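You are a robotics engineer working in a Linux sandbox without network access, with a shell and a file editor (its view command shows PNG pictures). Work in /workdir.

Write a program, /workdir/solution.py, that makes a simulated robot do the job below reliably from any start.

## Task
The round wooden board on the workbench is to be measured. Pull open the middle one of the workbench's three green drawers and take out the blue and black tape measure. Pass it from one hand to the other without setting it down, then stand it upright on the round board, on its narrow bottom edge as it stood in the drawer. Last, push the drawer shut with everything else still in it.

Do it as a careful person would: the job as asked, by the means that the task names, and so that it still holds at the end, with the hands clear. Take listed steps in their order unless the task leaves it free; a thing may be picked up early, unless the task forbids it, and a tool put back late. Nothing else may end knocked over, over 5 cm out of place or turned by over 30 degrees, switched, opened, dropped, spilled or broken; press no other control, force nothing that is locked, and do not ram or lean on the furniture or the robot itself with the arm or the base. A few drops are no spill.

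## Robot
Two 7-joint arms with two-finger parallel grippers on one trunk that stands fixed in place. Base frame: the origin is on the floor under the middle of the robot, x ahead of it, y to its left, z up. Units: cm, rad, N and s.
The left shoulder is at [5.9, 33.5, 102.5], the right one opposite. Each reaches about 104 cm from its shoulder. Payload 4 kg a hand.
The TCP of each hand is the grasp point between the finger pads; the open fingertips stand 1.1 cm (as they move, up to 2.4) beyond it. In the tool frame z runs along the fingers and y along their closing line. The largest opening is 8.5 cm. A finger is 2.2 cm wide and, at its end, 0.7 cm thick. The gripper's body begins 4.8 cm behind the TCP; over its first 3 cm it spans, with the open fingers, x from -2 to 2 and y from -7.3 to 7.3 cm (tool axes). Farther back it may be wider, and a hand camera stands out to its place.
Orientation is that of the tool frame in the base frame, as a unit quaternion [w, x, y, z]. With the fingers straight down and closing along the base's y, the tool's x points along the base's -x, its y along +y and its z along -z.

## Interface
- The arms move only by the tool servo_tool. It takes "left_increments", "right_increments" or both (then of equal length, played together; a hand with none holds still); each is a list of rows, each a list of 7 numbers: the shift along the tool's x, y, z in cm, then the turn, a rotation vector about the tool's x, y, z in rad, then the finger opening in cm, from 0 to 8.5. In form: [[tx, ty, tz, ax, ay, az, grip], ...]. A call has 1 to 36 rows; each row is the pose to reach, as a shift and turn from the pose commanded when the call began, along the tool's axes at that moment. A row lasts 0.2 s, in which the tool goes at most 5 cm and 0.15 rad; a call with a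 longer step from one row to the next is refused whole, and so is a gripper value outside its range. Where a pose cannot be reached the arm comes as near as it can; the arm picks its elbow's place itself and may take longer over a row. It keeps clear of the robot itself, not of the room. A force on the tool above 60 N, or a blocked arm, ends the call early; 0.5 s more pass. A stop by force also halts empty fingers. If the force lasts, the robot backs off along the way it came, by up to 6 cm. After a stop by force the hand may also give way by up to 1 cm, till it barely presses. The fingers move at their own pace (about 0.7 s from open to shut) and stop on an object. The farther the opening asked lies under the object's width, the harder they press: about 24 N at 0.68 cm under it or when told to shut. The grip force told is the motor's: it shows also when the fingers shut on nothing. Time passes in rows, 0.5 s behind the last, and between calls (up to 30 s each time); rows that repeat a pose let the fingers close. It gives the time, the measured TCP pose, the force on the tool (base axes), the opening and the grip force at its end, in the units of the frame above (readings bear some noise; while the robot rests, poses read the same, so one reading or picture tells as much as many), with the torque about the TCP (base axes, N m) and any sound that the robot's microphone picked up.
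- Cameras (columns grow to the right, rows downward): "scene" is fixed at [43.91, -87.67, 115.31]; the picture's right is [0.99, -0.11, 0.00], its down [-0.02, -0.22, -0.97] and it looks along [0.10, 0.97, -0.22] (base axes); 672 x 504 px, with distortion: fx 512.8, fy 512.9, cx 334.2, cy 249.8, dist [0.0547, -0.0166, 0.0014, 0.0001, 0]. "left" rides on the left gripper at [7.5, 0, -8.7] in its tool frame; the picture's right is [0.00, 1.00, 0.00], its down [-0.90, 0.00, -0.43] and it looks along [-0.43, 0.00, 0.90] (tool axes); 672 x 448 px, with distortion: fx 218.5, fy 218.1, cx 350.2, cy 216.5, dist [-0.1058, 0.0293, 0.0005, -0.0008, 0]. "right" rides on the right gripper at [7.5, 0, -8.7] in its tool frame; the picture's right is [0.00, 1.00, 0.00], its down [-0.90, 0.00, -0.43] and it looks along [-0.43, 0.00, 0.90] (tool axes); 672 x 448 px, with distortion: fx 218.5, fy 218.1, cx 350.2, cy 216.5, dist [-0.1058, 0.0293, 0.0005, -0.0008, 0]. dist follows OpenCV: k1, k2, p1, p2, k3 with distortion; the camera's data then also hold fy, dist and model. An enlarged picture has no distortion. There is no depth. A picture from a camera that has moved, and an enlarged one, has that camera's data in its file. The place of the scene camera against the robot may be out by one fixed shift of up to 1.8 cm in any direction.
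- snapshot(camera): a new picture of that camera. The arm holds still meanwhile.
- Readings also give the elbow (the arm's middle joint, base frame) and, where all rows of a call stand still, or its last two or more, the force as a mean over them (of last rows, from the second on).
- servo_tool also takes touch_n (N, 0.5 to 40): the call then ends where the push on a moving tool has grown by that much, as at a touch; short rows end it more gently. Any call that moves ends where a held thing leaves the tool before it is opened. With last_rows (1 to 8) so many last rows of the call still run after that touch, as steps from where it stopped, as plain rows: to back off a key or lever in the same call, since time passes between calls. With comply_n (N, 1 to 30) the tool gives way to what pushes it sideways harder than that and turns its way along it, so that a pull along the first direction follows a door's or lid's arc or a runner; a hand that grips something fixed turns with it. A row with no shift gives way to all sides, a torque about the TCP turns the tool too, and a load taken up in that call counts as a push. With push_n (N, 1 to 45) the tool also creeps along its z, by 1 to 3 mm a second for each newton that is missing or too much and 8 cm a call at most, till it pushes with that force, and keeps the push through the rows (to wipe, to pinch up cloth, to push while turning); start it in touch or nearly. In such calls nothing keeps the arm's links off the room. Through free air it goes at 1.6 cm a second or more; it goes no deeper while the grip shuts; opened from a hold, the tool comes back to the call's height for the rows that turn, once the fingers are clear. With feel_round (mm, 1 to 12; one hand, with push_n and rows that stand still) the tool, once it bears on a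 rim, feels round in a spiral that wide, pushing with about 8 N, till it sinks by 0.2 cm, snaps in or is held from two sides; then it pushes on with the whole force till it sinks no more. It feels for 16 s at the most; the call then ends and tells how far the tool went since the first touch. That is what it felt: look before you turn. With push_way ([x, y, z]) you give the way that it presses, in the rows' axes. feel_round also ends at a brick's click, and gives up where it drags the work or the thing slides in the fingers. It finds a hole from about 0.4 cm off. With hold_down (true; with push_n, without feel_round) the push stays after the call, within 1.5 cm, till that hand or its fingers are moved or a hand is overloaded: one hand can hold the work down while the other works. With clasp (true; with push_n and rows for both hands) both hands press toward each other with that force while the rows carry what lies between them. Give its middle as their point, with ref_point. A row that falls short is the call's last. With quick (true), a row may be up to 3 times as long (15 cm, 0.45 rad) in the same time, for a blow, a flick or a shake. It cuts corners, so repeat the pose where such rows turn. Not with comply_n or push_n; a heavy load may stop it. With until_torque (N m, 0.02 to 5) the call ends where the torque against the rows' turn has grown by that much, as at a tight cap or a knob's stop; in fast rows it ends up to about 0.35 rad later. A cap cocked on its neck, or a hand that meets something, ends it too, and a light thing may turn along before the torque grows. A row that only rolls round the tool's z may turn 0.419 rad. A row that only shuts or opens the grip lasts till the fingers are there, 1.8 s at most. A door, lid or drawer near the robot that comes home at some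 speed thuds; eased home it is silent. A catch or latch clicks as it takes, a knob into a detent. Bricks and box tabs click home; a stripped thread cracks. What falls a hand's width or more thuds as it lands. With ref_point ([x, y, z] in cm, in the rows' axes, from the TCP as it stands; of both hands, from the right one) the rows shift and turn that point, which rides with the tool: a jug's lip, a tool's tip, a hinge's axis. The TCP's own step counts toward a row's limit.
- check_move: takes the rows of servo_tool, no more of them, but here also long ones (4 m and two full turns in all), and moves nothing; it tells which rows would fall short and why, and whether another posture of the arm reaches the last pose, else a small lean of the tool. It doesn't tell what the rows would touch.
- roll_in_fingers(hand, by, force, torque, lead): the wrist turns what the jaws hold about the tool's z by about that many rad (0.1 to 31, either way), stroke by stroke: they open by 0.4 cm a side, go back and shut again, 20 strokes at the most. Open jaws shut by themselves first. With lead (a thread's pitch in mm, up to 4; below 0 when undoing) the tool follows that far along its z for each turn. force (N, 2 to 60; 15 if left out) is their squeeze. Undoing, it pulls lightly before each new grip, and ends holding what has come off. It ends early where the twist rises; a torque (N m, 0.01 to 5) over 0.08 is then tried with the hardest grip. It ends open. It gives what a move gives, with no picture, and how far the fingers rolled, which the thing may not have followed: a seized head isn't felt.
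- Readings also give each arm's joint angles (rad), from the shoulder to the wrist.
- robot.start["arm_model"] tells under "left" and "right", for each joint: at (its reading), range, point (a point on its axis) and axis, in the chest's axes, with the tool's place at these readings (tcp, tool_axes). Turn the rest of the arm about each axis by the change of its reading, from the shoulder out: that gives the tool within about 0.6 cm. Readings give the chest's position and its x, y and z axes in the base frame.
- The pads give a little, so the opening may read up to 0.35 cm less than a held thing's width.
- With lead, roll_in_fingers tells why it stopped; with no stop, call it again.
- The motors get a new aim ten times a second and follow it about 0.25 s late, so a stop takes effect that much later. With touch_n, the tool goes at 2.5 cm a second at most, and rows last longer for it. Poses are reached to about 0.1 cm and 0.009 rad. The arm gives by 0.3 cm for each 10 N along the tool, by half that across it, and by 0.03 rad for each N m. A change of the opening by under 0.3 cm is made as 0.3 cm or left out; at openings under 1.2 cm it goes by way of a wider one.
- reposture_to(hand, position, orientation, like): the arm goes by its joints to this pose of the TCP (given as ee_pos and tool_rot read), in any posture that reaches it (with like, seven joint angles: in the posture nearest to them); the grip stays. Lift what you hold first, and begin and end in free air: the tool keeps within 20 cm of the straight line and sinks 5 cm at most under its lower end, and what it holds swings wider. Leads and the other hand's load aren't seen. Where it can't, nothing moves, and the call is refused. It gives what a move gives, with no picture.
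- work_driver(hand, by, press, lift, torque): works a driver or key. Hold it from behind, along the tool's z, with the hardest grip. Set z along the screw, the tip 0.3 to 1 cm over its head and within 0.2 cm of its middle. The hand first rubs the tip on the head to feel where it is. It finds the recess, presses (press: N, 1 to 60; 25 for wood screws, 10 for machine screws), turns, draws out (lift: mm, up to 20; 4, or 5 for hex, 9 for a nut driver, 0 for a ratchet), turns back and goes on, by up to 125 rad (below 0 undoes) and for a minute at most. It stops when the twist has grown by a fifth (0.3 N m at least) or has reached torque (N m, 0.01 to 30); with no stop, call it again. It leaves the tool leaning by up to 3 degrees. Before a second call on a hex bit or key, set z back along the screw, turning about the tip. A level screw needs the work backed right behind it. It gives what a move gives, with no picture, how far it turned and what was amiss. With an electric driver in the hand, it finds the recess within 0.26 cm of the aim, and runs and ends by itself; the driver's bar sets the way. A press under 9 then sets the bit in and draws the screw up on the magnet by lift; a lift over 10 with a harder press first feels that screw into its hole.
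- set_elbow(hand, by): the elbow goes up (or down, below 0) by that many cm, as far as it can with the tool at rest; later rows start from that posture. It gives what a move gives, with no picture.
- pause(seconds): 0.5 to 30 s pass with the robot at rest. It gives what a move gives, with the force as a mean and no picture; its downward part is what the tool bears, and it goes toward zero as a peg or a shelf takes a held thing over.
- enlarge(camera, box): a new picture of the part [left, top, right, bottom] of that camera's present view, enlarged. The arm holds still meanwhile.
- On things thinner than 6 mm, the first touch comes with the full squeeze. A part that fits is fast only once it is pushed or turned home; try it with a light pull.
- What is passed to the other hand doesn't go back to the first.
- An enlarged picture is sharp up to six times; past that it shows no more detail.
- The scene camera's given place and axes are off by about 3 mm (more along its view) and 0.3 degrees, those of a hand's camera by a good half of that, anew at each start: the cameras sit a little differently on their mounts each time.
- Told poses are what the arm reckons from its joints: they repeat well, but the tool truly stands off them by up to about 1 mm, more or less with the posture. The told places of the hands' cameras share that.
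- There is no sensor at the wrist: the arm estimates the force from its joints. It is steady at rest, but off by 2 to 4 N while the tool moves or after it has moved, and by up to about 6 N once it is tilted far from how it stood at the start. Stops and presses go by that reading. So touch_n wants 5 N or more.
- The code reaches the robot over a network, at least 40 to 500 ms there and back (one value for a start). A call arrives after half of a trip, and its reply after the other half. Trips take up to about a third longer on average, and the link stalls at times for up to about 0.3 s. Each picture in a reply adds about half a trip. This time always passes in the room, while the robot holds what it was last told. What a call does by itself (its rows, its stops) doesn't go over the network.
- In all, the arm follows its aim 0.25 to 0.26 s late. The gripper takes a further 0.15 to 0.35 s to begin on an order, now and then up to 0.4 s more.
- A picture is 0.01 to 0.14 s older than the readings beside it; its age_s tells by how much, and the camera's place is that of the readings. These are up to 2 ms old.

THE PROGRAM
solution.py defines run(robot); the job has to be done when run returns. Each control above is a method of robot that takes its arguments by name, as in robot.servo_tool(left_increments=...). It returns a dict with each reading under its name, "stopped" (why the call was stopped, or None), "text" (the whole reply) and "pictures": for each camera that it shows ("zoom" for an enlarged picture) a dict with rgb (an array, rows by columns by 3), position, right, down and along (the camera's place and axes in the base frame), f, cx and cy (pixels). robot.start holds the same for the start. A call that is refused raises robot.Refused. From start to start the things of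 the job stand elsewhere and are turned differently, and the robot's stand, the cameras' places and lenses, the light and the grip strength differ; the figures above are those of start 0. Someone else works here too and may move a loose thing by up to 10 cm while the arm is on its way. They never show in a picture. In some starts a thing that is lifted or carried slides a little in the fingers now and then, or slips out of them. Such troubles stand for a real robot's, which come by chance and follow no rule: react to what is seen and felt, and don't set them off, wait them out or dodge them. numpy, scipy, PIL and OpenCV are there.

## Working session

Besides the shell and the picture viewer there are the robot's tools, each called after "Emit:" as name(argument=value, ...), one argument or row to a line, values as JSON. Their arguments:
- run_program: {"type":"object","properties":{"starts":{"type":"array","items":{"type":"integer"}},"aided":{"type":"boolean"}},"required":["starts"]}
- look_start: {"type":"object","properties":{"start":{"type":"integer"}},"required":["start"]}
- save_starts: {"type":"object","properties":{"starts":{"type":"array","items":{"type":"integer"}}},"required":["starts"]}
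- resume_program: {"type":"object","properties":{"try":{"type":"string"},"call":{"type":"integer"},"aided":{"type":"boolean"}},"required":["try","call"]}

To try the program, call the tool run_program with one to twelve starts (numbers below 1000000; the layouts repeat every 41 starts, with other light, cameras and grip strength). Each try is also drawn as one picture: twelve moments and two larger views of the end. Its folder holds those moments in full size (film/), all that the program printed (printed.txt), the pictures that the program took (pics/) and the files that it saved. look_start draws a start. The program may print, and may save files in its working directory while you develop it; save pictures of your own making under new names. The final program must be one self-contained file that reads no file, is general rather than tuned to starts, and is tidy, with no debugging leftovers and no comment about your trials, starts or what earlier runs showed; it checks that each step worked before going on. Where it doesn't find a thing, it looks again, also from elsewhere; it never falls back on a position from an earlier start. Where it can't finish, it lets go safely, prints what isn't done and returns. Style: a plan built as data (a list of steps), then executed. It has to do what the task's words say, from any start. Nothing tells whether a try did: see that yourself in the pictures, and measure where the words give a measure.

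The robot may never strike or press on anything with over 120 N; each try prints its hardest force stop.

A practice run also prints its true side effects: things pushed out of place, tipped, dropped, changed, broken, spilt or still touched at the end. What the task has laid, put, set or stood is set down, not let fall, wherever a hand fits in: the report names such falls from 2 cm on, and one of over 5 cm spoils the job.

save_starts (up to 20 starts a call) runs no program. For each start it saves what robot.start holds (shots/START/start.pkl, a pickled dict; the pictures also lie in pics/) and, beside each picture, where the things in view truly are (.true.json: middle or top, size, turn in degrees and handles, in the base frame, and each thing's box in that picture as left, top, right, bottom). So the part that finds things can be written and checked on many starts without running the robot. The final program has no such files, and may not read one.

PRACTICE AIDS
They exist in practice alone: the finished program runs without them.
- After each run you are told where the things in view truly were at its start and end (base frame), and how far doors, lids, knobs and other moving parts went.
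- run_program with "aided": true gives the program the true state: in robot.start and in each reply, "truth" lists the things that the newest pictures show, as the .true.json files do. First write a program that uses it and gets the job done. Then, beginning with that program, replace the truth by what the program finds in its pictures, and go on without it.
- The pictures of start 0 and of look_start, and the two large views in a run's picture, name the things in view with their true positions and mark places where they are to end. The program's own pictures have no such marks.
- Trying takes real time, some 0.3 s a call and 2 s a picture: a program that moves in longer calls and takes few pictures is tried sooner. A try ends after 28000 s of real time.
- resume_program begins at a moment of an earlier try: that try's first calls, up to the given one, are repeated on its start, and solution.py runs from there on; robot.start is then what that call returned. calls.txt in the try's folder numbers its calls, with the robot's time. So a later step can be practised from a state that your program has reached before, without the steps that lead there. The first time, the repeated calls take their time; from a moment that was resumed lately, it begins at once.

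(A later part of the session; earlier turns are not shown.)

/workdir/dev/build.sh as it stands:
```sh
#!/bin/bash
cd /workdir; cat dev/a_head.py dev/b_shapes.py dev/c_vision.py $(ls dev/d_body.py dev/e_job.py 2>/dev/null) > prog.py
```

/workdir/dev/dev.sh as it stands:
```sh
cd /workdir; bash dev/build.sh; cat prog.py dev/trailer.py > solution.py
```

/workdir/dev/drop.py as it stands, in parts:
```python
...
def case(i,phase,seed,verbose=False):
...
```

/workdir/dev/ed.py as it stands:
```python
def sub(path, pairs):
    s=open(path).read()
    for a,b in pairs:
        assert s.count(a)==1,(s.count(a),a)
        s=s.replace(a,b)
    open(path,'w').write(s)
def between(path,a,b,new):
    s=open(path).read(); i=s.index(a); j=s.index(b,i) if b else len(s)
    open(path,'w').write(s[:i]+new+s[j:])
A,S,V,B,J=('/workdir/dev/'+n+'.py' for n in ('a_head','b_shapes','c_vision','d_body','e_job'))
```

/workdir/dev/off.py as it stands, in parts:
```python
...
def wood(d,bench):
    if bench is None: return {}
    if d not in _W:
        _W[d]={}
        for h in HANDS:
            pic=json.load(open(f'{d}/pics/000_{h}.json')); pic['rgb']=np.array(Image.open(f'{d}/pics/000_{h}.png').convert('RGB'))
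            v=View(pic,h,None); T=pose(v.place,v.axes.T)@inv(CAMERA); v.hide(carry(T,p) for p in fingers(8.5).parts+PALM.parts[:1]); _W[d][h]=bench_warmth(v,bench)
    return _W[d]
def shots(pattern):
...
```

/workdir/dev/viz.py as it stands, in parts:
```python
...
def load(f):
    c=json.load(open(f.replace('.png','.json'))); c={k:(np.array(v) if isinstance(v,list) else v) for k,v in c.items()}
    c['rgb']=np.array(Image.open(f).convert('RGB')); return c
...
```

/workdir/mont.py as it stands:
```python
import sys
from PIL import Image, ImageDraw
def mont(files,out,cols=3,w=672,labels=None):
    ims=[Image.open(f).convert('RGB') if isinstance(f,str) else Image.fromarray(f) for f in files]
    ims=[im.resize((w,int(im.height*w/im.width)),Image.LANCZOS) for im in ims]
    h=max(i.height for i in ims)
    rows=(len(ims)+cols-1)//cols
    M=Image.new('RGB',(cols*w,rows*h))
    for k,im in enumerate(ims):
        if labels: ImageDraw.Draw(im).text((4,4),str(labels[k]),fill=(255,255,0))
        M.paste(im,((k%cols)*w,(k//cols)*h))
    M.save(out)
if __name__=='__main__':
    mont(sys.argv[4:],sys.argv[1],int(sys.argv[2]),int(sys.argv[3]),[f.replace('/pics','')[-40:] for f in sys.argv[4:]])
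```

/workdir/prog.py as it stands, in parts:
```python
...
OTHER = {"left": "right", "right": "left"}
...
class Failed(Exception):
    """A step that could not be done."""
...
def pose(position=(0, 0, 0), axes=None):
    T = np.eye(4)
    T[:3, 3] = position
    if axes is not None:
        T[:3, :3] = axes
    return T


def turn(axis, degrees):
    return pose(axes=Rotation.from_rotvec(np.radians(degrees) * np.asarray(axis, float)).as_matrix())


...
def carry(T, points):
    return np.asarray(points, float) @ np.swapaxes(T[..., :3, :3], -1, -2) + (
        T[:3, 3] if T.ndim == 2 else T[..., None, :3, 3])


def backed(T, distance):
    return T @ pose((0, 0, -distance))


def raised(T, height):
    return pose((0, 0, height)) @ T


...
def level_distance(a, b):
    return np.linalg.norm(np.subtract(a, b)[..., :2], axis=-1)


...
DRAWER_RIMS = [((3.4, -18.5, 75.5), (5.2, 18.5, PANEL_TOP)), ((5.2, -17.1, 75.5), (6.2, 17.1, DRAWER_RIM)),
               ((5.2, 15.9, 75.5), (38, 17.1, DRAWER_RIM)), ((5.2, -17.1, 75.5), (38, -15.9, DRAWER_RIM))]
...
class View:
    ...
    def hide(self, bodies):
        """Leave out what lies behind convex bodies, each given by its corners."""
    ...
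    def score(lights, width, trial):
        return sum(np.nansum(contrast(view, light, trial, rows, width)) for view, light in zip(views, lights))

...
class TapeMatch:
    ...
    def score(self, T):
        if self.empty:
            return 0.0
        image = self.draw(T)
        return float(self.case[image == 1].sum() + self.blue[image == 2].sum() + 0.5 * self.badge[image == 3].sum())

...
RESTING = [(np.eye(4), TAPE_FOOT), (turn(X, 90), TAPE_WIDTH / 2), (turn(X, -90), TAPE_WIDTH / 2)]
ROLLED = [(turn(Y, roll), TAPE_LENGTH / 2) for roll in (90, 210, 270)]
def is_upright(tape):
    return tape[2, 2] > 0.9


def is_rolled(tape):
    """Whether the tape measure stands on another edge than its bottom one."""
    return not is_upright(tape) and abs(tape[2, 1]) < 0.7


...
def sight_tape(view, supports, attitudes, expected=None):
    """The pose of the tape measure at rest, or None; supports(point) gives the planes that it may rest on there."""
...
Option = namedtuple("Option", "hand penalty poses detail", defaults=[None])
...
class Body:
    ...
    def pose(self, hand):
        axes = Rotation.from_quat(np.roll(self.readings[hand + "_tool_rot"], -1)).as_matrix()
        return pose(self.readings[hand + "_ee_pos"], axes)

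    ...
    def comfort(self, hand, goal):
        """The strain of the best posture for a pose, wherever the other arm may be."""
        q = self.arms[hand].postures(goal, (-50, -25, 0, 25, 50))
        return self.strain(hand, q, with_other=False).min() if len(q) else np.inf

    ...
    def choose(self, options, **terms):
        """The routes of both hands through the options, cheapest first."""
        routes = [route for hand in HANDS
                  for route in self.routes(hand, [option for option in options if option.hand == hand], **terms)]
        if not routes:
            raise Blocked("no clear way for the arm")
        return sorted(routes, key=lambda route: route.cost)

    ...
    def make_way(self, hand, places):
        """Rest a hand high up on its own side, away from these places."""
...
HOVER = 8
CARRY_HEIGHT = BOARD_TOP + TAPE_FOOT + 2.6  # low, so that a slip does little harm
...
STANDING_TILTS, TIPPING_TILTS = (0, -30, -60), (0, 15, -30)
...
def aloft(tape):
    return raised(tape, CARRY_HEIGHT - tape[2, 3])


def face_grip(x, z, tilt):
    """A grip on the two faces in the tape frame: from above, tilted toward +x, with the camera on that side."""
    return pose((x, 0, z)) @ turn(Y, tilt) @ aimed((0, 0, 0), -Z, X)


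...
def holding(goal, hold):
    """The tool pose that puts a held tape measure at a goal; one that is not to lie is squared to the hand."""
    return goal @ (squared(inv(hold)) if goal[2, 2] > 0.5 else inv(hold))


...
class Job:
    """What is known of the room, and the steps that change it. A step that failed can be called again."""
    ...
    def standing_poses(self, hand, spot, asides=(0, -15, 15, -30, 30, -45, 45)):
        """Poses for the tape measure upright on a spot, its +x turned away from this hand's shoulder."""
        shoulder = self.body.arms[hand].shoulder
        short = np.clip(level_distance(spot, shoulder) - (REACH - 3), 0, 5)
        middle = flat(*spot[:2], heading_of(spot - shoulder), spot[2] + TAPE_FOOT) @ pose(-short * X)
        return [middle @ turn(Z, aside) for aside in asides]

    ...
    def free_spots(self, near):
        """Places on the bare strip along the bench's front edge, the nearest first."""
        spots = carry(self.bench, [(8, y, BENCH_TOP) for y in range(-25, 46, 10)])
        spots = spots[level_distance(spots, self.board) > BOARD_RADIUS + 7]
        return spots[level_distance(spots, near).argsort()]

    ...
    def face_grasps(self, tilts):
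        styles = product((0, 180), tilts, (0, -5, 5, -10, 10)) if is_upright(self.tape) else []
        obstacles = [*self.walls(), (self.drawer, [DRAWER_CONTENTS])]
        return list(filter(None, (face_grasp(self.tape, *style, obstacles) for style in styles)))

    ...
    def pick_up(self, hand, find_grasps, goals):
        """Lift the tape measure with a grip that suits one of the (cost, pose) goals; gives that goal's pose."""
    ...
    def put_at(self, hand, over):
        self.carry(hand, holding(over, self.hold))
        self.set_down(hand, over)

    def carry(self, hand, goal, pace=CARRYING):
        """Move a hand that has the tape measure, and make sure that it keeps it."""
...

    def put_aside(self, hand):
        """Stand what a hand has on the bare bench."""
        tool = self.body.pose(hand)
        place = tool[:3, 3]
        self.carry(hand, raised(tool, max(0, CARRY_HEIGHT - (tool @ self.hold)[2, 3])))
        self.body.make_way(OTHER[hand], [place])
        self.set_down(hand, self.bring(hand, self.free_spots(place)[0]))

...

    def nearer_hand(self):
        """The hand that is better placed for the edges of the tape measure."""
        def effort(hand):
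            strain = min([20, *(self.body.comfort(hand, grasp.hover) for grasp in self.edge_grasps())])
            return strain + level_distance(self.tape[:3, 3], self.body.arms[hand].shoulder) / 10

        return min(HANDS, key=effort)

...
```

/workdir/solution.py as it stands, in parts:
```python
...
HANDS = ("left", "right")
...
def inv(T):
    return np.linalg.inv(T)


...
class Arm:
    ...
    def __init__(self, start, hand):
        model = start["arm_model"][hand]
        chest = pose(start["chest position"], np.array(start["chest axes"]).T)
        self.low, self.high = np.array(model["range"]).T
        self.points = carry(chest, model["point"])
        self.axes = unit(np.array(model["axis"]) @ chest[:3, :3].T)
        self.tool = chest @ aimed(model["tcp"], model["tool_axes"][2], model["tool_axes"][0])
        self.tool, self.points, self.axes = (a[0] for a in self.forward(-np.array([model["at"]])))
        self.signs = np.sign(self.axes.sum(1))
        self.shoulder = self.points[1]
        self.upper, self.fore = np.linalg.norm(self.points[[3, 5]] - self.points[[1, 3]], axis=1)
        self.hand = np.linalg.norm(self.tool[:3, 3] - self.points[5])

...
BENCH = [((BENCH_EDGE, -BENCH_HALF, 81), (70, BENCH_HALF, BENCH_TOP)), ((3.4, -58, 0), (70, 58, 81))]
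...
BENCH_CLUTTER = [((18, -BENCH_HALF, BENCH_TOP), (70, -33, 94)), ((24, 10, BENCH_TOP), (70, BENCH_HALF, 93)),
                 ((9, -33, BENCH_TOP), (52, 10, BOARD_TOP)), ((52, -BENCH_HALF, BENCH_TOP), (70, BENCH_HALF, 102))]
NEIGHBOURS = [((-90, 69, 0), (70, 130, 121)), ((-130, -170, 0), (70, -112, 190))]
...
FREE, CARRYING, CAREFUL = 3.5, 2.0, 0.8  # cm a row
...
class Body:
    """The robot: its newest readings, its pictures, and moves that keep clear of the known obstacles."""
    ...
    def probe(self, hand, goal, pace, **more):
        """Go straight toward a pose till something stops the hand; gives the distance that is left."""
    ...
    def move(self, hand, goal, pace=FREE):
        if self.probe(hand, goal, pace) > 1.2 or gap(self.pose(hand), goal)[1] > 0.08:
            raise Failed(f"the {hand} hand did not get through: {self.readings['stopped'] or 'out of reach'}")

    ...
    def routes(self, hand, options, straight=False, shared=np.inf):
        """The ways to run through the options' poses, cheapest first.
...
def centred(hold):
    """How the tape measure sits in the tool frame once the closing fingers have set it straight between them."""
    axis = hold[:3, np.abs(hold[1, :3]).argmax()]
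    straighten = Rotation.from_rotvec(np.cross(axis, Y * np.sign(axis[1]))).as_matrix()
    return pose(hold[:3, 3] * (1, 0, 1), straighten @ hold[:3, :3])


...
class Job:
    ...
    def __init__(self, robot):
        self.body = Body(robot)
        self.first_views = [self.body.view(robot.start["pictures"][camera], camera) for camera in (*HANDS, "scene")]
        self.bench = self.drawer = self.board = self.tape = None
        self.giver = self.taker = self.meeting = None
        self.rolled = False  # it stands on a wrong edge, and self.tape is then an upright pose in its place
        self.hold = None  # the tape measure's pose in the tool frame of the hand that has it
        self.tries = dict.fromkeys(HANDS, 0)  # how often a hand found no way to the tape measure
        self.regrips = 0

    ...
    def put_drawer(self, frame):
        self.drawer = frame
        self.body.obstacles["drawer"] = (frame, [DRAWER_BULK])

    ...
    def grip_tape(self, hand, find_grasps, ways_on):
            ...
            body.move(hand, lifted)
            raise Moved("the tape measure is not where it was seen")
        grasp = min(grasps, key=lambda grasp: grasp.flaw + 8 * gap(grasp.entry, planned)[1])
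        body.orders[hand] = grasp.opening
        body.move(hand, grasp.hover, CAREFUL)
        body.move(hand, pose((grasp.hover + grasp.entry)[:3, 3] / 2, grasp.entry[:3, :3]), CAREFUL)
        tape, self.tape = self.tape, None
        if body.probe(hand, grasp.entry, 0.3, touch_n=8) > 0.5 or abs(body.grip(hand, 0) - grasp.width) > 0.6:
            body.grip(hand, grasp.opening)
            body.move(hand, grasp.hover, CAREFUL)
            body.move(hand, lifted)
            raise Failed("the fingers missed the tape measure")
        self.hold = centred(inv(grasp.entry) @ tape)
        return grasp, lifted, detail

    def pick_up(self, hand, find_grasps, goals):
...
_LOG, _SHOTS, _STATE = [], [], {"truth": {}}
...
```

Emit:
run_program(
  starts=[15,9,24,3,17],
  aided=true,
)

```text
start 15: the program crashed; ended at 81 s after 36 calls; force stops 0; side effects: tape tipped; tape was dropped, not set down; tape measure was let fall 22 cm into its place; picture: runs/031_start15/film.png
truly, at the start (base frame, cm): measuring drawer middle [71.9, -7.0, 71.5], slid to 0.0 (shut 0.0, open 32.0); cherry cheese board middle [71.1, -19.3, 86.0], turned 89.0 degrees
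truly, at the end (base frame, cm): measuring drawer middle [49.5, -7.0, 71.5], slid to 22.39 (shut 0.0, open 32.0); tape measure middle [42.0, 4.6, 70.2], turned -176.0 degrees; cherry cheese board middle [71.1, -19.3, 86.0], turned 89.0 degrees; pencil middle [40.1, -12.0, 69.0], turned 95.0 degrees; folding rule middle [49.1, -10.0, 70.3], turned 90.0 degrees; ruler middle [55.6, -7.0, 68.7], turned 90.0 degrees; outside callipers middle [63.6, -7.6, 68.9], turned 90.0 degrees; calliper leg middle [67.1, -9.4, 68.9], turned to 0.0 degrees (shut 0.0, open 70.0)
truly, parts that move: measuring drawer slides from 0 (shut) to 320 (open) mm: 0 at the start, 0 to 223.9 on the way, 223.9 at the end; abrasives drawer slides from 0 (shut) to 320 (open) mm: 0 at the start, 0 to 0 on the way, 0 at the end; finishes cupboard door turns from 0 (shut) to 105 (open) degrees: 0 at the start, 0 to 0 on the way, 0 at the end; calliper leg turns from 0 (shut) to 70 (open) degrees: 0 at the start, 0 to 0 on the way, 0 at the end
[24 60s] INJECT [('take', 2, 45)] at [-10.68  11.16  93.  ]
[26 64s] serv left heard: thud
take the tape measure out: the tape measure slipped from the left hand
Traceback (most recent call last):
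  File "solution.py", line 1751, in run
    _plain_run(_Proxy(robot))
    ~~~~~~~~~~^^^^^^^^^^^^^^^
  File "solution.py", line 1628, in run
    step(job)
    ~~~~^^^^^
  File "solution.py", line 1741, in go
    return step(job, *a)
  File "solution.py", line 1462, in take_tape
    self.find_tape([self.giver] if self.giver else HANDS, self.last_place(self.giver))
    ~~~~~~~~~~~~~~^^^^^^^^^^^^^^^^^^^^^^^^^^^^^^^^^^^^^^^^^^^^^^^^^^^^^^^^^^^^^^^^^^^^
  File "solution.py", line 1097, in find_tape
    if self.see_tape(view, near):
       ~~~~~~~~~~~~~^^^^^^^^^^^^
  File "solution.py", line 1710, in hooked
    _say(name, report(job, before, *a))
               ~~~~~~^^^^^^^^^^^^^^^^^
  File "solution.py", line 1722, in <lambda>
    _hook("see_tape", lambda job, *a: _rel(job))
                                      ~~~~^^^^^
  File "solution.py", line 1719, in _rel
    return f"{T[:3, 3]} {heading_of(T[:3, 0]):.0f} up={T[2, 2]:.0f}{' ROLLED' * job.rolled} " + _tape_error(job.tape)
                                                                    ~~~~~~~~~~^~~~~~~~~~~~
TypeError: can't multiply sequence by non-int of type 'numpy.bool'

start 9: the program ran to its end; ended at 300 s after 111 calls; force stops 0; side effects: none; picture: runs/031_start9/film.png
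truly, at the start (base frame, cm): measuring drawer middle [81.9, -2.0, 71.5], slid to 0.0 (shut 0.0, open 32.0); cherry cheese board middle [93.6, -16.6, 86.0], turned 151.0 degrees
truly, at the end (base frame, cm): measuring drawer middle [81.9, -2.0, 71.5], slid to -0.0 (shut 0.0, open 32.0); tape measure middle [92.8, -16.2, 90.3], turned -153.0 degrees; cherry cheese board middle [93.6, -16.6, 86.0], turned 151.0 degrees; steel drift pin middle [34.2, 78.5, 93.2], turned 0.0 degrees; rest clamp lever middle [68.3, 72.2, 95.0], turned to 0.0 degrees (shut 0.0, open 70.0)
truly, parts that move: measuring drawer slides from 0 (shut) to 320 (open) mm: 0 at the start, 0 to 294.8 on the way, -0 at the end; calliper leg turns from 0 (shut) to 70 (open) degrees: 0 at the start, 0 to 0 on the way, 0 at the end; lathe parts drawer slides from 0 (shut) to 320 (open) mm: 0 at the start, 0 to 0 on the way, 0 at the end; rest clamp lever turns from 0 (shut) to 70 (open) degrees: 0 at the start, 0 to 0 on the way, 0 at the end
[27 72s] INJECT [('pass', 1, 1075)] at [10. -0. 93.]
[28 75s] rolled [0.88 0.38 0.27]
pass it to the other hand: the tape measure slipped from the left hand
Done.

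start 24: the program ran to its end; ended at 272 s after 100 calls; force stops 0; side effects: none; picture: runs/031_start24/film.png
truly, at the start (base frame, cm): measuring drawer middle [76.9, 8.0, 71.5], slid to 0.0 (shut 0.0, open 32.0); cherry cheese board middle [86.0, -2.4, 86.0], turned -2.0 degrees
truly, at the end (base frame, cm): measuring drawer middle [76.9, 8.0, 71.5], slid to 0.0 (shut 0.0, open 32.0); tape measure middle [86.1, -1.9, 90.3], turned -39.0 degrees; cherry cheese board middle [86.0, -2.4, 86.0], turned -2.0 degrees; red-capped centre marker middle [30.5, 90.2, 107.2], turned 0.0 degrees; steel drift pin middle [29.2, 88.4, 93.2], turned 0.0 degrees; speed dial middle [26.0, 93.6, 117.5], turned to 54.0 degrees (shut 0.0, open 270.0); belt door middle [16.8, 92.4, 103.0], turned to 0.0 degrees (shut 0.0, open 85.0); tool rest middle [60.4, 88.3, 103.6], turned to -0.0 degrees (shut -30.0, open 10.0); rest clamp lever middle [63.3, 82.2, 95.0], turned to 0.0 degrees (shut 0.0, open 70.0); start button middle [18.0, 95.1, 118.8], slid to -0.0 (shut 0.0, open 0.4); stop button middle [13.0, 95.1, 118.8], slid to -0.0 (shut 0.0, open 0.4); belt tension lever middle [1.5, 84.1, 96.8], turned to -0.0 degrees (shut 0.0, open 22.0)
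truly, parts that move: measuring drawer slides from 0 (shut) to 320 (open) mm: 0 at the start, 0 to 275.7 on the way, 0 at the end; speed dial turns from 0 (shut) to 270 (open) degrees: 54 at the start, 54 to 54 on the way, 54 at the end; belt door turns from 0 (shut) to 85 (open) degrees: 0 at the start, 0 to 0 on the way, 0 at the end; tool rest turns from -30 (shut) to 10 (open) degrees: -0 at the start, -0 to -0 on the way, -0 at the end; rest clamp lever turns from 0 (shut) to 70 (open) degrees: 0 at the start, 0 to 0 on the way, 0 at the end; start button slides from 0 (shut) to 4 (open) mm: -0 at the start, -0 to -0 on the way, -0 at the end; stop button slides from 0 (shut) to 4 (open) mm: -0 at the start, -0 to -0 on the way, -0 at the end; belt tension lever turns from 0 (shut) to 22 (open) degrees: -0 at the start, -0 to -0 on the way, -0 at the end
[24 64s] serv left stopped in row 6 (left hand): the held thing left the tool; the commanded pose is now the measured one
take the tape measure out: the tape measure slipped from the left hand
[38 100s] INJECT [('take', 2, 1075)] at [-13.23  11.57  80.  ]
[48 124s] serv left left hand out of reach, approached as far as the arm can: row 2 (row 2: joint 6 at its end (1 is at the shoulder); short by 1.6 cm and 0.0 rad)
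Done.

start 3: the program ran to its end; ended at 238 s after 87 calls; force stops 0; side effects: none; picture: runs/031_start3/film.png
truly, at the start (base frame, cm): measuring drawer middle [71.9, -2.0, 71.5], slid to 0.0 (shut 0.0, open 32.0); cherry cheese board middle [90.4, -17.9, 86.0], turned 5.0 degrees
truly, at the end (base frame, cm): measuring drawer middle [71.9, -2.0, 71.5], slid to -0.0 (shut 0.0, open 32.0); tape measure middle [91.0, -17.6, 90.3], turned -155.0 degrees; cherry cheese board middle [90.4, -17.9, 86.0], turned 5.0 degrees; tool rest middle [55.4, 78.4, 103.6], turned to -0.0 degrees (shut -30.0, open 10.0)
truly, parts that move: measuring drawer slides from 0 (shut) to 320 (open) mm: 0 at the start, 0 to 226.1 on the way, -0 at the end; abrasives drawer slides from 0 (shut) to 320 (open) mm: 0 at the start, 0 to 0 on the way, 0 at the end; calliper leg turns from 0 (shut) to 70 (open) degrees: 0 at the start, 0 to 0 on the way, 0 at the end; finishes cupboard door turns from 0 (shut) to 105 (open) degrees: 0 at the start, 0 to 0 on the way, 0 at the end; lathe parts drawer slides from 0 (shut) to 320 (open) mm: 0 at the start, 0 to 0 on the way, 0 at the end; tool rest turns from -30 (shut) to 10 (open) degrees: -0 at the start, -0 to -0 on the way, -0 at the end
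[27 76s] INJECT [('take', 2, 1080)] at [-9.05  8.1  93.  ]
[37 101s] serv left left hand out of reach, approached as far as the arm can: row 1 (row 1: joint 6 at its end (1 is at the shoulder); short by 2.5 cm and 0.0 rad)
Done.

start 17: the program ran to its end; ended at 79 s after 39 calls; force stops 0; side effects: tape is still touched; picture: runs/031_start17/film.png
truly, at the start (base frame, cm): measuring drawer middle [86.9, 8.0, 71.5], slid to 0.0 (shut 0.0, open 32.0); cherry cheese board middle [89.5, -2.6, 86.0], turned -99.0 degrees
truly, at the end (base frame, cm): measuring drawer middle [57.4, 8.0, 71.5], slid to 29.46 (shut 0.0, open 32.0); tape measure middle [49.9, 19.8, 92.9], turned 141.0 degrees; cherry cheese board middle [89.5, -2.6, 86.0], turned -99.0 degrees; folding rule middle [57.0, 5.0, 70.3], turned 90.0 degrees; pencil middle [48.0, 3.0, 69.0], turned 95.0 degrees; ruler middle [63.5, 8.0, 68.7], turned 90.0 degrees; outside callipers middle [71.5, 7.4, 68.9], turned 90.0 degrees; calliper leg middle [75.0, 5.5, 68.9], turned to 0.0 degrees (shut 0.0, open 70.0)
truly, parts that move: measuring drawer slides from 0 (shut) to 320 (open) mm: 0 at the start, 0 to 294.6 on the way, 294.6 at the end; lathe parts drawer slides from 0 (shut) to 320 (open) mm: 0 at the start, 0 to 0 on the way, 0 at the end; calliper leg turns from 0 (shut) to 70 (open) degrees: 0 at the start, 0 to 0 on the way, 0 at the end; abrasives drawer slides from 0 (shut) to 320 (open) mm: 0 at the start, 0 to 0 on the way, 0 at the end; finishes cupboard door turns from 0 (shut) to 105 (open) degrees: 0 at the start, 0 to 0 on the way, 0 at the end
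[25 64s] INJECT [('take', 2, 1070)] at [-15.86  12.22  93.  ]
take the tape measure out: no clear way for the arm
take the tape measure out: no clear way for the arm
take the tape measure out: no clear way for the arm
take the tape measure out: no clear way for the arm
take the tape measure out: no clear way for the arm
take the tape measure out: no clear way for the arm
Not done: take the tape measure out; pass it to the other hand; stand it on the round board; move the hands away; push the drawer shut; clear the hands
```

```bash
cd /workdir && for s in 9 24 3; do echo "--- $s"; grep -v "^    " runs/031_start$s/log.txt | sed -n '/INJECT/,/== move/p' | cut -c1-150; done
```

```text
--- 9
[27 72s] INJECT [('pass', 1, 1075)] at [10. -0. 93.]
[28 75s] rolled [0.88 0.38 0.27]
[33 84s] == pass it to the other hand
[42 101s] see_board False 0.4 [ 93.05 -16.83  87.  ] 
[42 101s] see_tape [38.91 -5.05 88.4 ] -119 up=1 
[46 121s] see_tape [39.3  -4.81 88.4 ] -119 up=1 
[55 147s] serv right stopped in row 8 (right hand): the force on the tool changed by as much as was asked; the commanded pose now lies on the row's li
[60 154s] see_board True 0.4 [ 93.05 -16.03  87.  ] err [ 0.55 -0.57]
[60 154s] see_tape [37.28 -4.73 88.4 ] -67 up=1 err [ 0.48  0.07 -0.1 ] yaw -1 tilt 0/1
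[66 177s] see_tape [37.36 -4.69 88.4 ] -66 up=1 
[78 207s] see_hold moved [ 0.39 -0.11  0.01]  prior 
[84 221s] == stand it on the round board
[88 230s] see_board True 0.15 [ 93.05 -16.03  87.  ] 
[90 234s] see_board True 0.04 [ 93.45 -16.43  87.  ] err [ 0.15 -0.17]
[90 234s] see_hold moved [-0.1  -0.15  1.13] err [ 0.16 -0.04  0.21] yaw 0 tilt 1/0 prior err [ 0.06 -0.04  0.06] yaw 0 tilt 0/0
[92 242s] serv right stopped in row 33 (right hand): the force on the tool changed by as much as was asked; the commanded pose now lies on the row's l
[97 250s] see_board True 0.4 [ 93.45 -16.43  87.  ] err [ 0.15 -0.17]
[97 250s] see_tape [ 61.03 -13.78  90.4 ] -154 up=1 err [ 0.01  0.32 -0.1 ] yaw -1 tilt 0/1
[97 250s] == move the hands away
--- 24
[38 100s] INJECT [('take', 2, 1075)] at [-13.23  11.57  80.  ]
[44 117s] serv left stopped in row 5 (left hand): the force on the tool changed by as much as was asked; the commanded pose now lies on the row's line
[48 124s] serv left left hand out of reach, approached as far as the arm can: row 2 (row 2: joint 6 at its end (1 is at the shoulder); short by 1.6 cm
[49 124s] see_board True 0.4 [85.29 -1.53 87.  ] 
[49 124s] see_tape [35.26 15.2  88.4 ] -146 up=1 
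[54 144s] see_tape [35.19 14.99 88.4 ] -144 up=1 
[59 157s] == pass it to the other hand
[66 175s] see_hold moved [-0.03 -0.16 -0.53]  prior 
[72 190s] == stand it on the round board
[76 198s] see_board True 0.15 [86.08 -1.93 87.  ] 
[78 201s] see_board True 0.04 [86.08 -1.93 87.  ] 
[78 201s] see_hold moved [ 0.12 -0.05  0.42]  prior 
[80 210s] serv left stopped in row 28 (left hand): the force on the tool changed by as much as was asked; the commanded pose now lies on the row's lin
[85 217s] see_board True 0.4 [86.08 -1.93 87.  ] 
[85 217s] see_tape [57.43 -9.48 90.4 ] -39 up=1 
[85 217s] == move the hands away
--- 3
[27 76s] INJECT [('take', 2, 1080)] at [-9.05  8.1  93.  ]
[33 94s] serv left stopped in row 7 (left hand): the force on the tool changed by as much as was asked; the commanded pose now lies on the row's line,
[37 101s] serv left left hand out of reach, approached as far as the arm can: row 1 (row 1: joint 6 at its end (1 is at the shoulder); short by 2.5 cm
[39 101s] see_board False 0.4 [ 90.39 -17.8   87.  ] 
[39 101s] see_tape [30.51  5.37 88.4 ] -74 up=1 
[42 116s] see_tape [30.19  5.76 88.4 ] -74 up=1 
[47 130s] == pass it to the other hand
[52 138s] see_hold moved [ 0.11 -0.23  2.23]  prior 
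[58 152s] == stand it on the round board
[62 161s] see_board True 0.15 [ 90.39 -17.8   87.  ] 
[64 164s] see_board True 0.04 [ 90.39 -17.4   87.  ] err [ 0.01 -0.5 ]
[64 164s] see_hold moved [ 0.75  0.77 -6.43] err [-0.56  0.16 -0.64] yaw -0 tilt 6/3 prior err [0.27 0.16 0.06] yaw -0 tilt 0/3
[66 172s] serv right stopped in row 23 (right hand): the force on the tool changed by as much as was asked; the commanded pose now lies on the row's l
[71 180s] see_board True 0.4 [ 89.99 -17.8   87.  ] err [ 0.41 -0.1 ]
[71 180s] see_tape [ 62.09 -15.26  90.4 ] -154 up=1 err [-0.12  0.25 -0.1 ] yaw 1 tilt 0/1
[71 180s] == move the hands away
```

```bash
cd /workdir && cat > /tmp/e.py <<'EOF'
import sys; sys.path.insert(0,'dev')
from ed import *
between(J,'    def put_aside(self, hand):','    def nearer_hand(self):','''    def spare_stands(self, hand, near, asides):
        """Poses for the tape measure upright on the bare bench, each with a cost for its distance from a point."""
        return [(level_distance(spot, near) / 30, stand)
                for spot in self.free_spots(near)[:4] for stand in self.standing_poses(hand, spot, asides)]

    def put_aside(self, hand):
        """Stand what a hand has on the bare bench."""
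        body, tool = self.body, self.body.pose(hand)
        self.carry(hand, raised(tool, max(0, CARRY_HEIGHT - (tool @ self.hold)[2, 3])))
        body.make_way(OTHER[hand], [tool[:3, 3]])
        options = []
        for cost, stand in self.spare_stands(hand, tool[:3, 3], range(-180, 180, 30)):
            grip = holding(stand, self.hold)
            options.append(Option(hand, cost, [holding(aloft(stand), self.hold), grip, backed(grip, 12)], aloft(stand)))
        self.put_at(hand, body.choose(options, straight=True)[0].option.detail)

    def stand_afresh(self, hand, next_hand):
        """Stand a fallen tape measure on the bare bench, so that the next hand can take it by its faces."""
        grips = [raised(turn(Z, about) @ face_grip(1, 2.6, tilt), HOVER) for about in (90, -90) for tilt in (15, 45)]
        goals = [(cost + min(self.body.comfort(next_hand, stand @ grip) for grip in grips), aloft(stand))
                 for cost, stand in self.spare_stands(hand, self.tape[:3, 3], range(-90, 91, 30))]
        self.put_at(hand, self.pick_up(hand, self.edge_grasps, goals))

    def tip_over(self, hand):
        """Lean a tape measure that stands on a wrong edge down onto the bare bench, from where it can be stood up."""
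        goals = [(cost, aloft(stand) @ turn(X, lean)) for lean in (40, -40)
                 for cost, stand in self.spare_stands(hand, self.tape[:3, 3], range(-90, 91, 30))]
        self.put_at(hand, self.pick_up(hand, lambda: self.face_grasps(TIPPING_TILTS), goals))

''')
sub(V,[('''    return not is_upright(tape) and abs(tape[2, 1]) < 0.7
''','''    return not (is_upright(tape) or abs(tape[2, 1]) > 0.7)
''')])
EOF
python3 /tmp/e.py; bash dev/build.sh; awk 'length>120 {print FILENAME": "FNR": "$0}' dev/[a-e]_*.py; grep -n "short_by\|def bring\|self.bring\|ways_to" dev/e_job.py
cat > t21.py <<'EOF'
# put_aside straight after the first lift, in many layouts
import sys
sys.path[:0]=['/workdir','/workdir/dev']
import drop, prog
from prog import *
plain=Job.pick_up
def pick(self,*a):
    g=plain(self,*a)
    if not getattr(self,'once',0):
        self.once=1; raise Failed('test')
    return g
Job.pick_up=pick
for i in sys.argv[1:]: drop.case(int(i),('none',1),0)
EOF
export OMP_NUM_THREADS=1 OPENBLAS_NUM_THREADS=1
(timeout 560 python3 t21.py 0 3 5 10 13 14 17 19 24 26 33 35 > /tmp/a.txt 2>&1 & timeout 560 python3 dev/drop.py $(for i in 0 2 10 12 13 15 22 26 29 33 37 39; do echo $i,k,9; done) > /tmp/b.txt 2>&1; wait); cat /tmp/a.txt /tmp/b.txt | cut -c1-200
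```

```text
387:    def ways_to(self, hand, tape, spot, short_by):
390:        back *= short_by / max(np.linalg.norm(back), short_by, 1)
539:    def bring(self, hand, spot, short_by=0):
542:        options = [Option(hand, level_distance(carry(over, short_by * X), spot) / 10, [over @ grip, stand @ grip], over)
543:                   for over, stand in self.ways_to(hand, self.body.pose(hand) @ self.hold, spot, short_by)]
707:                    for short, stand in self.ways_to(taker, self.meeting, self.board, OFF_BOARD)], shared=2)
759:        over = self.bring(hand, self.board, OFF_BOARD)
770:            over = self.bring(hand, self.board)
0 ('none', 1) 0 ok None l l r take:F n=56 cpu=9
3 ('none', 1) 0 ok None l l r take:F n=59 cpu=9
5 ('none', 1) 0 ok None l l r take:F n=58 cpu=10
10 ('none', 1) 0 ok None r l r take:F n=59 cpu=10
13 ('none', 1) 0 FAIL None l take:F take:B take:B take:B take:B take:B n=32 cpu=4
14 ('none', 1) 0 FAIL None l take:F take:B take:B take:B take:B take:B n=33 cpu=4
17 ('none', 1) 0 ok None l l r take:F n=60 cpu=9
19 ('none', 1) 0 ok None l l r take:F short left [ 0.06  0.97 -0.61  0.1   0.58  2.09  2.58] n=60 cpu=9
24 ('none', 1) 0 ok None l l r take:F n=57 cpu=10
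26 ('none', 1) 0 ok None r r l take:F n=62 cpu=8
33 ('none', 1) 0 ok None l l r take:F n=62 cpu=10
35 ('none', 1) 0 ok None r l r take:F take:B take:B short right [ 0.66  1.06  0.42  0.07 -0.4   2.01 -2.58] n=63 cpu=10
0 ('take', 2) 9 ok (-16,13,72) h-150 att0 l X l le l r take:F n=83 cpu=17
2 ('take', 2) 9 ok (-10,8,72) h24 att0 l X l le l r take:F n=83 cpu=18
10 ('take', 2) 9 ok (-19,11,72) h-91 att0 r X le l le l r take:F n=94 cpu=19
12 ('take', 2) 9 ok (-18,-11,72) h86 att0 l X r re r l take:F n=85 cpu=17
13 ('take', 2) 9 ok (-14,12,72) h163 att0 l X r re l r take:F n=90 cpu=16
15 ('take', 2) 9 ok (-8,10,72) h135 att0 l X l le l r take:F n=84 cpu=17
22 ('take', 2) 9 ok (-13,11,72) h-165 att0 le l X l le l r take:F n=93 cpu=20
26 ('take', 2) 9 ok (-6,5,72) h-82 att0 r X r le r l take:F n=96 cpu=15
29 ('take', 2) 9 ok (-16,7,72) h-164 att0 l X l le l r take:F n=96 cpu=19
33 ('take', 2) 9 ok (-15,10,72) h-65 att0 l X l le l r take:F n=85 cpu=18
37 ('take', 2) 9 ok (-5,14,72) h-9 att0 l X le l le l r take:F n=104 cpu=20
39 ('take', 2) 9 ok (-11,11,72) h-30 att0 l X l le l r take:F n=84 cpu=19
```

```bash
cd /workdir && cat > /tmp/e.py <<'EOF'
import sys; sys.path.insert(0,'dev')
from ed import *
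sub(J,[('''            body.grip(hand, grasp.opening)
            body.move(hand, grasp.hover, CAREFUL)
            body.move(hand, lifted)
            raise Failed("the fingers missed the tape measure")
        self.hold = centred(inv(grasp.entry) @ tape)
        return grasp, lifted, detail
''','''            self.back_out(hand, grasp, lifted)
            raise Failed("the fingers missed the tape measure")
        self.hold, self.way_back = centred(inv(grasp.entry) @ tape), {hand: (grasp, lifted)}
        return grasp, lifted, detail

    def back_out(self, hand, grasp, lifted):
        self.body.grip(hand, grasp.opening)
        self.body.move(hand, grasp.hover, CAREFUL)
        self.body.move(hand, lifted)

    def put_back(self, hand, grasp, lifted):
        """Return the tape measure to where a hand picked it up."""
        self.carry(hand, lifted)
        self.carry(hand, grasp.hover, CAREFUL)
        self.body.probe(hand, grasp.entry, 0.25, touch_n=8)
        self.back_out(hand, grasp, lifted)
'''),
('''        self.tries = dict''','''        self.way_back = {}  # for the hand that last picked it up, its grasp and the pose in free air over that
        self.tries = dict'''),
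('''        """Stand what a hand has on the bare bench."""
''','''        """Stand what a hand has on the bare bench or, if that is out of reach, back where it came from."""
'''),
('''        self.put_at(hand, body.choose(options, straight=True)[0].option.detail)
''','''        if hand in self.way_back and not body.routes(hand, options, straight=True):
            self.put_back(hand, *self.way_back[hand])
        else:
            self.put_at(hand, body.choose(options, straight=True)[0].option.detail)
''')])
EOF
python3 /tmp/e.py; bash dev/build.sh; awk 'length>120 {print FILENAME": "FNR": "$0}' dev/[a-e]_*.py
export OMP_NUM_THREADS=1 OPENBLAS_NUM_THREADS=1
(timeout 560 python3 t21.py 13 35 > /tmp/a.txt 2>&1 & timeout 560 python3 t21.py 14 19 > /tmp/b.txt 2>&1; wait); cat /tmp/a.txt /tmp/b.txt | cut -c1-200
cat > dev/resume.py <<'EOF'


# ---------------------------------------------------------------- resume harness (development only)
KNOWN = None
_init_before = Job.__init__


def _resumed(job, robot):
    robot.start.setdefault("arm_model", KNOWN["arm_model"])
    body = job.body = Body(robot)
    _STATE["job"] = job
    job.bench, job.board, job.tape, job.meeting = np.array(KNOWN["bench"]), np.array(KNOWN["board"]), None, None
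    job.giver, job.taker, job.hold, job.rolled, job.way_back = "left", "right", np.array(KNOWN["hold"]), False, {}
    job.tries, job.regrips = dict.fromkeys(HANDS, 0), 0
    body.wood = KNOWN["wood"]
    body.obstacles["bench"] = (job.bench, BENCH + BENCH_CLUTTER + NEIGHBOURS)
    job.put_drawer(np.array(KNOWN["drawer"]))


Job.__init__ = _resumed
PLAN = PLAN[4:]
EOF
bash dev/dev.sh; python3 - <<'EOF'
import sys; sys.path[:0]=['/workdir','/workdir/dev']
from off import *
S=pickle.load(open('runs/028_start15/shots.pkl','rb'))
s=[x for x in S if x['step'].startswith('take') and 'hold' in x['known']][0]
K={k:v.tolist() for k,v in s['known'].items()}
K['wood']={k:float(v) for k,v in wood('/workdir/runs/028_start15',s['known']['bench']).items()}
K['arm_model']=pickle.load(open('shots/15/start.pkl','rb'))['arm_model']
print(s['n'],list(K))
open('solution.py','a').write(open('dev/resume.py').read().replace('KNOWN = None',f'KNOWN = {K}'))
EOF
sed -n 30,50p runs/028_start15/calls.txt | cut -c1-120
```

```text
13 ('none', 1) 0 ok None l l r take:F n=61 cpu=8
35 ('none', 1) 0 ok None r r l take:F n=59 cpu=10
14 ('none', 1) 0 ok None l l r take:F n=62 cpu=9
19 ('none', 1) 0 ok None l l r take:F short left [ 0.06  0.97 -0.61  0.1   0.58  2.09  2.58] n=60 cpu=10
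35 ['bench', 'drawer', 'board', 'hold', 'wood', 'arm_model']
30 74.3 s servo_tool
31 75.8 s servo_tool
32 79.3 s reposture_to
33 82.9 s reposture_to
34 85.1 s servo_tool
35 85.2 s snapshot
36 85.5 s enlarge
37 91.4 s servo_tool
38 93.0 s servo_tool
39 95.6 s servo_tool
40 97.7 s servo_tool
41 99.1 s servo_tool
42 100.5 s servo_tool
43 102.8 s servo_tool
44 104.7 s servo_tool
45 105.9 s servo_tool
46 109.5 s servo_tool
47 111.7 s servo_tool
48 111.9 s snapshot
49 120.8 s reposture_to
50 124.8 s reposture_to
```

Emit:
resume_program(
  try="028_start15",
  call=34,
  aided=true,
)

```text
start 15: the program ran to its end; ended at 337 s after 105 calls; force stops 0; side effects: none; picture: runs/032_start15/film.png
truly, at the start (base frame, cm): measuring drawer middle [71.9, -7.0, 71.5], slid to 0.0 (shut 0.0, open 32.0); cherry cheese board middle [71.1, -19.3, 86.0], turned 89.0 degrees
truly, at the end (base frame, cm): measuring drawer middle [71.9, -7.0, 71.5], slid to 0.01 (shut 0.0, open 32.0); tape measure middle [71.2, -19.2, 90.3], turned -168.0 degrees; cherry cheese board middle [71.1, -19.3, 86.0], turned 89.0 degrees; rest clamp lever middle [58.3, 67.2, 95.0], turned to 0.0 degrees (shut 0.0, open 70.0); tool rest middle [55.4, 73.4, 103.6], turned to -0.0 degrees (shut -30.0, open 10.0); hook magnet middle [29.0, 76.6, 107.7], turned 0.0 degrees; red-capped centre marker middle [25.5, 75.2, 107.2], turned 0.0 degrees; hex key middle [28.5, 75.6, 97.4], turned 0.0 degrees; round magnet middle [28.5, 77.1, 98.1], turned 0.0 degrees; steel drift pin middle [24.2, 73.4, 93.2], turned 0.0 degrees; base clamp lever middle [57.8, 65.3, 80.6], turned to 0.0 degrees (shut 0.0, open 60.0); round magnet middle [30.0, 76.8, 88.4], turned 0.0 degrees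; speed dial middle [20.9, 78.6, 117.5], turned to 54.0 degrees (shut 0.0, open 270.0); belt door middle [11.8, 77.4, 103.0], turned to 0.0 degrees (shut 0.0, open 85.0); tool rest base middle [55.7, 83.5, 88.1], slid to 0.0 (shut -11.0, open 2.0)
truly, parts that move: measuring drawer slides from 0 (shut) to 320 (open) mm: 0 at the start, 0 to 294.6 on the way, 0.1 at the end; abrasives drawer slides from 0 (shut) to 320 (open) mm: 0 at the start, 0 to 0 on the way, 0 at the end; finishes cupboard door turns from 0 (shut) to 105 (open) degrees: 0 at the start, 0 to 0 on the way, 0 at the end; calliper leg turns from 0 (shut) to 70 (open) degrees: 0 at the start, 0 to 0 on the way, 0 at the end; rest clamp lever turns from 0 (shut) to 70 (open) degrees: 0 at the start, 0 to 0 on the way, 0 at the end; tool rest turns from -30 (shut) to 10 (open) degrees: -0 at the start, -0 to -0 on the way, -0 at the end; lathe parts drawer slides from 0 (shut) to 320 (open) mm: 0 at the start, 0 to 0 on the way, 0 at the end; base clamp lever turns from 0 (shut) to 60 (open) degrees: 0 at the start, 0 to 0 on the way, 0 at the end
Done.
```

```bash
cd /workdir && grep -v "^    " runs/032_start15/log.txt | cut -c1-150
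```

```text
[0 0s] == take the tape measure out
[3 87s] see_board False 0.4 [ 70.81 -19.21  87.  ] err [ 0.29 -0.09]
[3 87s] see_tape [18.92 11.89 72.18] -160 up=1 ROLLED err [-0.08 -0.35 -0.27] yaw -1 tilt 0/155
[15 112s] see_drawer True s=29.24 err [-0.19  0.02]
[15 112s] see_tape [18.7  11.85 72.18] 22 up=1 ROLLED err [ 0.33  0.32 -0.27] yaw -179 tilt 0/155
[18 120s] see_tape [18.81 12.04 72.18] 18 up=1 ROLLED err [ 0.14  0.19 -0.27] yaw 177 tilt 0/155
[28 149s] serv left stopped in row 5 (left hand): the force on the tool changed by as much as was asked; the commanded pose now lies on the row's line
[33 156s] see_board True 0.4 [ 71.21 -18.81  87.  ] 
[33 156s] see_tape [36.42 15.45 86.6 ] -133 up=0 
[36 165s] see_tape [36.25 15.53 86.6 ] -130 up=0 
[44 189s] serv left stopped in row 30 (left hand): the force on the tool changed by as much as was asked; the commanded pose now lies on the row's lin
[49 196s] see_board True 0.4 [ 70.81 -18.81  87.  ] 
[49 196s] see_tape [37.19 15.07 88.4 ] -56 up=1 
[52 205s] see_tape [37.29 15.12 88.4 ] -53 up=1 
[57 218s] == pass it to the other hand
[63 228s] see_hold moved [ 0.11 -0.16 -0.02]  prior 
[69 241s] == stand it on the round board
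[73 249s] see_board True 0.15 [ 71.21 -19.21  87.  ] 
[75 252s] see_board True 0.04 [ 71.21 -19.21  87.  ] err [-0.11 -0.09]
[75 252s] see_hold moved [-0.04  0.24  1.19] err [-0.04  0.   -0.07] yaw -0 tilt 1/0 prior err [-0.08  0.    0.17] yaw -0 tilt 0/0
[77 260s] serv right stopped in row 28 (right hand): the force on the tool changed by as much as was asked; the commanded pose now lies on the row's l
[82 267s] see_board True 0.4 [ 71.21 -19.21  87.  ] err [-0.11 -0.09]
[82 267s] see_tape [ 49.13 -12.12  90.4 ] -168 up=1 err [-0.12 -0.04 -0.1 ] yaw -0 tilt 0/1
[82 267s] == move the hands away
[84 277s] == push the drawer shut
[104 332s] == clear the hands
```

View /workdir/runs/032_start15/film.png

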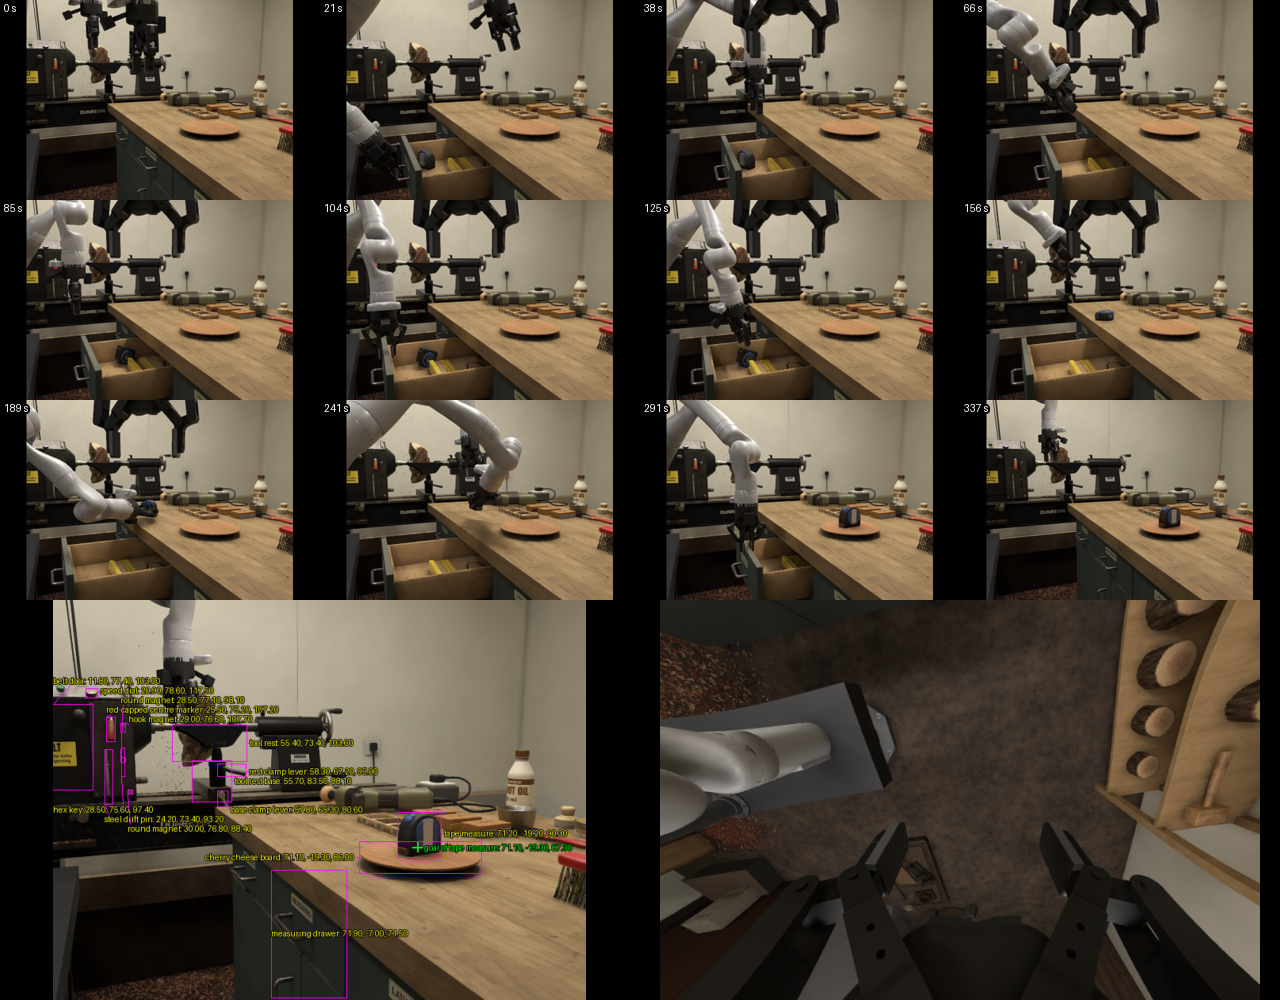

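```bash
cd /workdir && export OMP_NUM_THREADS=1 OPENBLAS_NUM_THREADS=1 && cat > t19.py <<'EOF'
import sys; sys.path[:0]=['/workdir','/workdir/dev']
from off import *
import prog,re
got=[]
plain=prog.fit_resting
def spy(match,plane,T):
    F=plain(match,plane,T); got.append((match.score(F),is_rolled(F),id(match))); return F
prog.fit_resting=spy
for pat in sys.argv[1:]:
  for s in shots(pat):
    if s['cam']=='scene' or s['step'] is None or 'hold' not in s['known']: continue
    log=open(os.path.dirname(os.path.dirname(s['file']))+'/log.txt').read()
    m=re.search(rf"^\[{s['n']} \d+s\] see_tape \[(.*?)\] *(\S+) up=(\S+)",log,re.M)
    if not m: continue
    j=s['job']; v=s['view']; v.hide(carry(j.drawer, list(product(*zip(*box)))) for box in DRAWER_RIMS)
    p=carry(j.drawer,np.array(m[1].split(),float)); got.clear()
    T=sight_tape(v,j.supports,RESTING+ROLLED,p)
    g=[x for x in got if x[2]==got[0][2]]
    r=max(x[0] for x in g if x[1])/max(x[0] for x in g if not x[1]) if g else -1
    print(f'{r:.3f}',s['name'],s['n'],s['step'][:4],m[3],'none' if T is None else f'{T[2,2]:.0f} {is_rolled(T)}',flush=True)
EOF
(timeout 560 python3 t19.py '023*' '026*' '029*' '016*' > /tmp/a.txt 2>&1 & timeout 560 python3 t19.py '027*' '030*' '028_start[2369]*' '024*' '025*' > /tmp/b.txt 2>&1; wait); cat /tmp/a.txt /tmp/b.txt | wc -l; cat /tmp/a.txt /tmp/b.txt | sort -r | head -14; grep -h "none\|True" /tmp/a.txt /tmp/b.txt
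```

```text
21
ZeroDivisionError: float division by zero
ZeroDivisionError: float division by zero
Traceback (most recent call last):
Traceback (most recent call last):
0.994 027_start10/072_left 53 stan 1 1 False
0.974 023_start1244/070_right 51 stan 1 1 False
0.956 023_start1250/068_right 50 stan 1 1 False
0.918 027_start12/115_left 88 stan 1 1 False
0.774 027_start12/074_right 54 take 1 1 False
0.621 023_start1243/073_right 52 stan 1 1 False
0.613 027_start12/079_right 58 take 1 1 False
0.588 023_start1236/069_right 50 stan 1 1 False
0.586 023_start1230/064_right 49 stan 1 1 False
0.336 027_start12/054_right 39 take 0 0 False
```

```bash
cd /workdir && export OMP_NUM_THREADS=1 OPENBLAS_NUM_THREADS=1 && sed -i 's|/max(x\[0\] for x in g if not x\[1\]) if g|/max(1,*(x[0] for x in g if not x[1])) if g|' t19.py && (timeout 570 python3 t19.py '023*' '026*' '029*' '016*' > /tmp/a.txt 2>&1 & timeout 570 python3 t19.py '027*' '030*' '028_start[2369]*' '024*' '025*' > /tmp/b.txt 2>&1; wait); cat /tmp/a.txt /tmp/b.txt | wc -l; cat /tmp/a.txt /tmp/b.txt | sort -r | head -14; echo; grep -h "none\|True" /tmp/a.txt /tmp/b.txt
```

```text
174
1.282 026_start3/051_left 37 take 1 0 False
1.029 028_start33/070_right 51 stan 1 1 False
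0.994 027_start10/072_left 53 stan 1 1 False
0.974 023_start1244/070_right 51 stan 1 1 False
0.966 027_start37/148_right 118 stan 1 1 False
0.957 016_start34/121_right 94 stan 1 1 False
0.956 029_start2078/084_right 63 stan 1 1 False
0.956 023_start1250/068_right 50 stan 1 1 False
0.955 030_start2051/068_right 50 stan 1 1 False
0.950 016_start1053/088_right 67 stan 1 1 False
0.949 023_start1268/066_right 49 stan 1 1 False
0.946 030_start2054/071_right 52 stan 1 1 False
0.946 023_start1267/066_right 49 stan 1 1 False
0.946 016_start38/087_right 66 stan 1 1 False

0.000 023_start1256/049_zoom 35 take 1 none
0.360 026_start14/055_zoom 41 pass 0 none
0.000 026_start20/040_zoom 30 take 0 none
0.000 026_start20/056_zoom 42 take 0 none
0.000 026_start20/071_zoom 54 take 0 none
0.000 026_start20/086_zoom 66 take 0 none
0.000 026_start20/100_zoom 78 take 0 none
0.000 026_start20/114_zoom 90 take 0 none
0.000 027_start15/049_zoom 36 take 0 none
0.000 027_start37/046_zoom 35 take 0 none
0.000 027_start37/065_zoom 49 take 0 none
0.000 028_start24/075_zoom 56 take 0 none
0.000 028_start6/050_zoom 37 take 0 none
```

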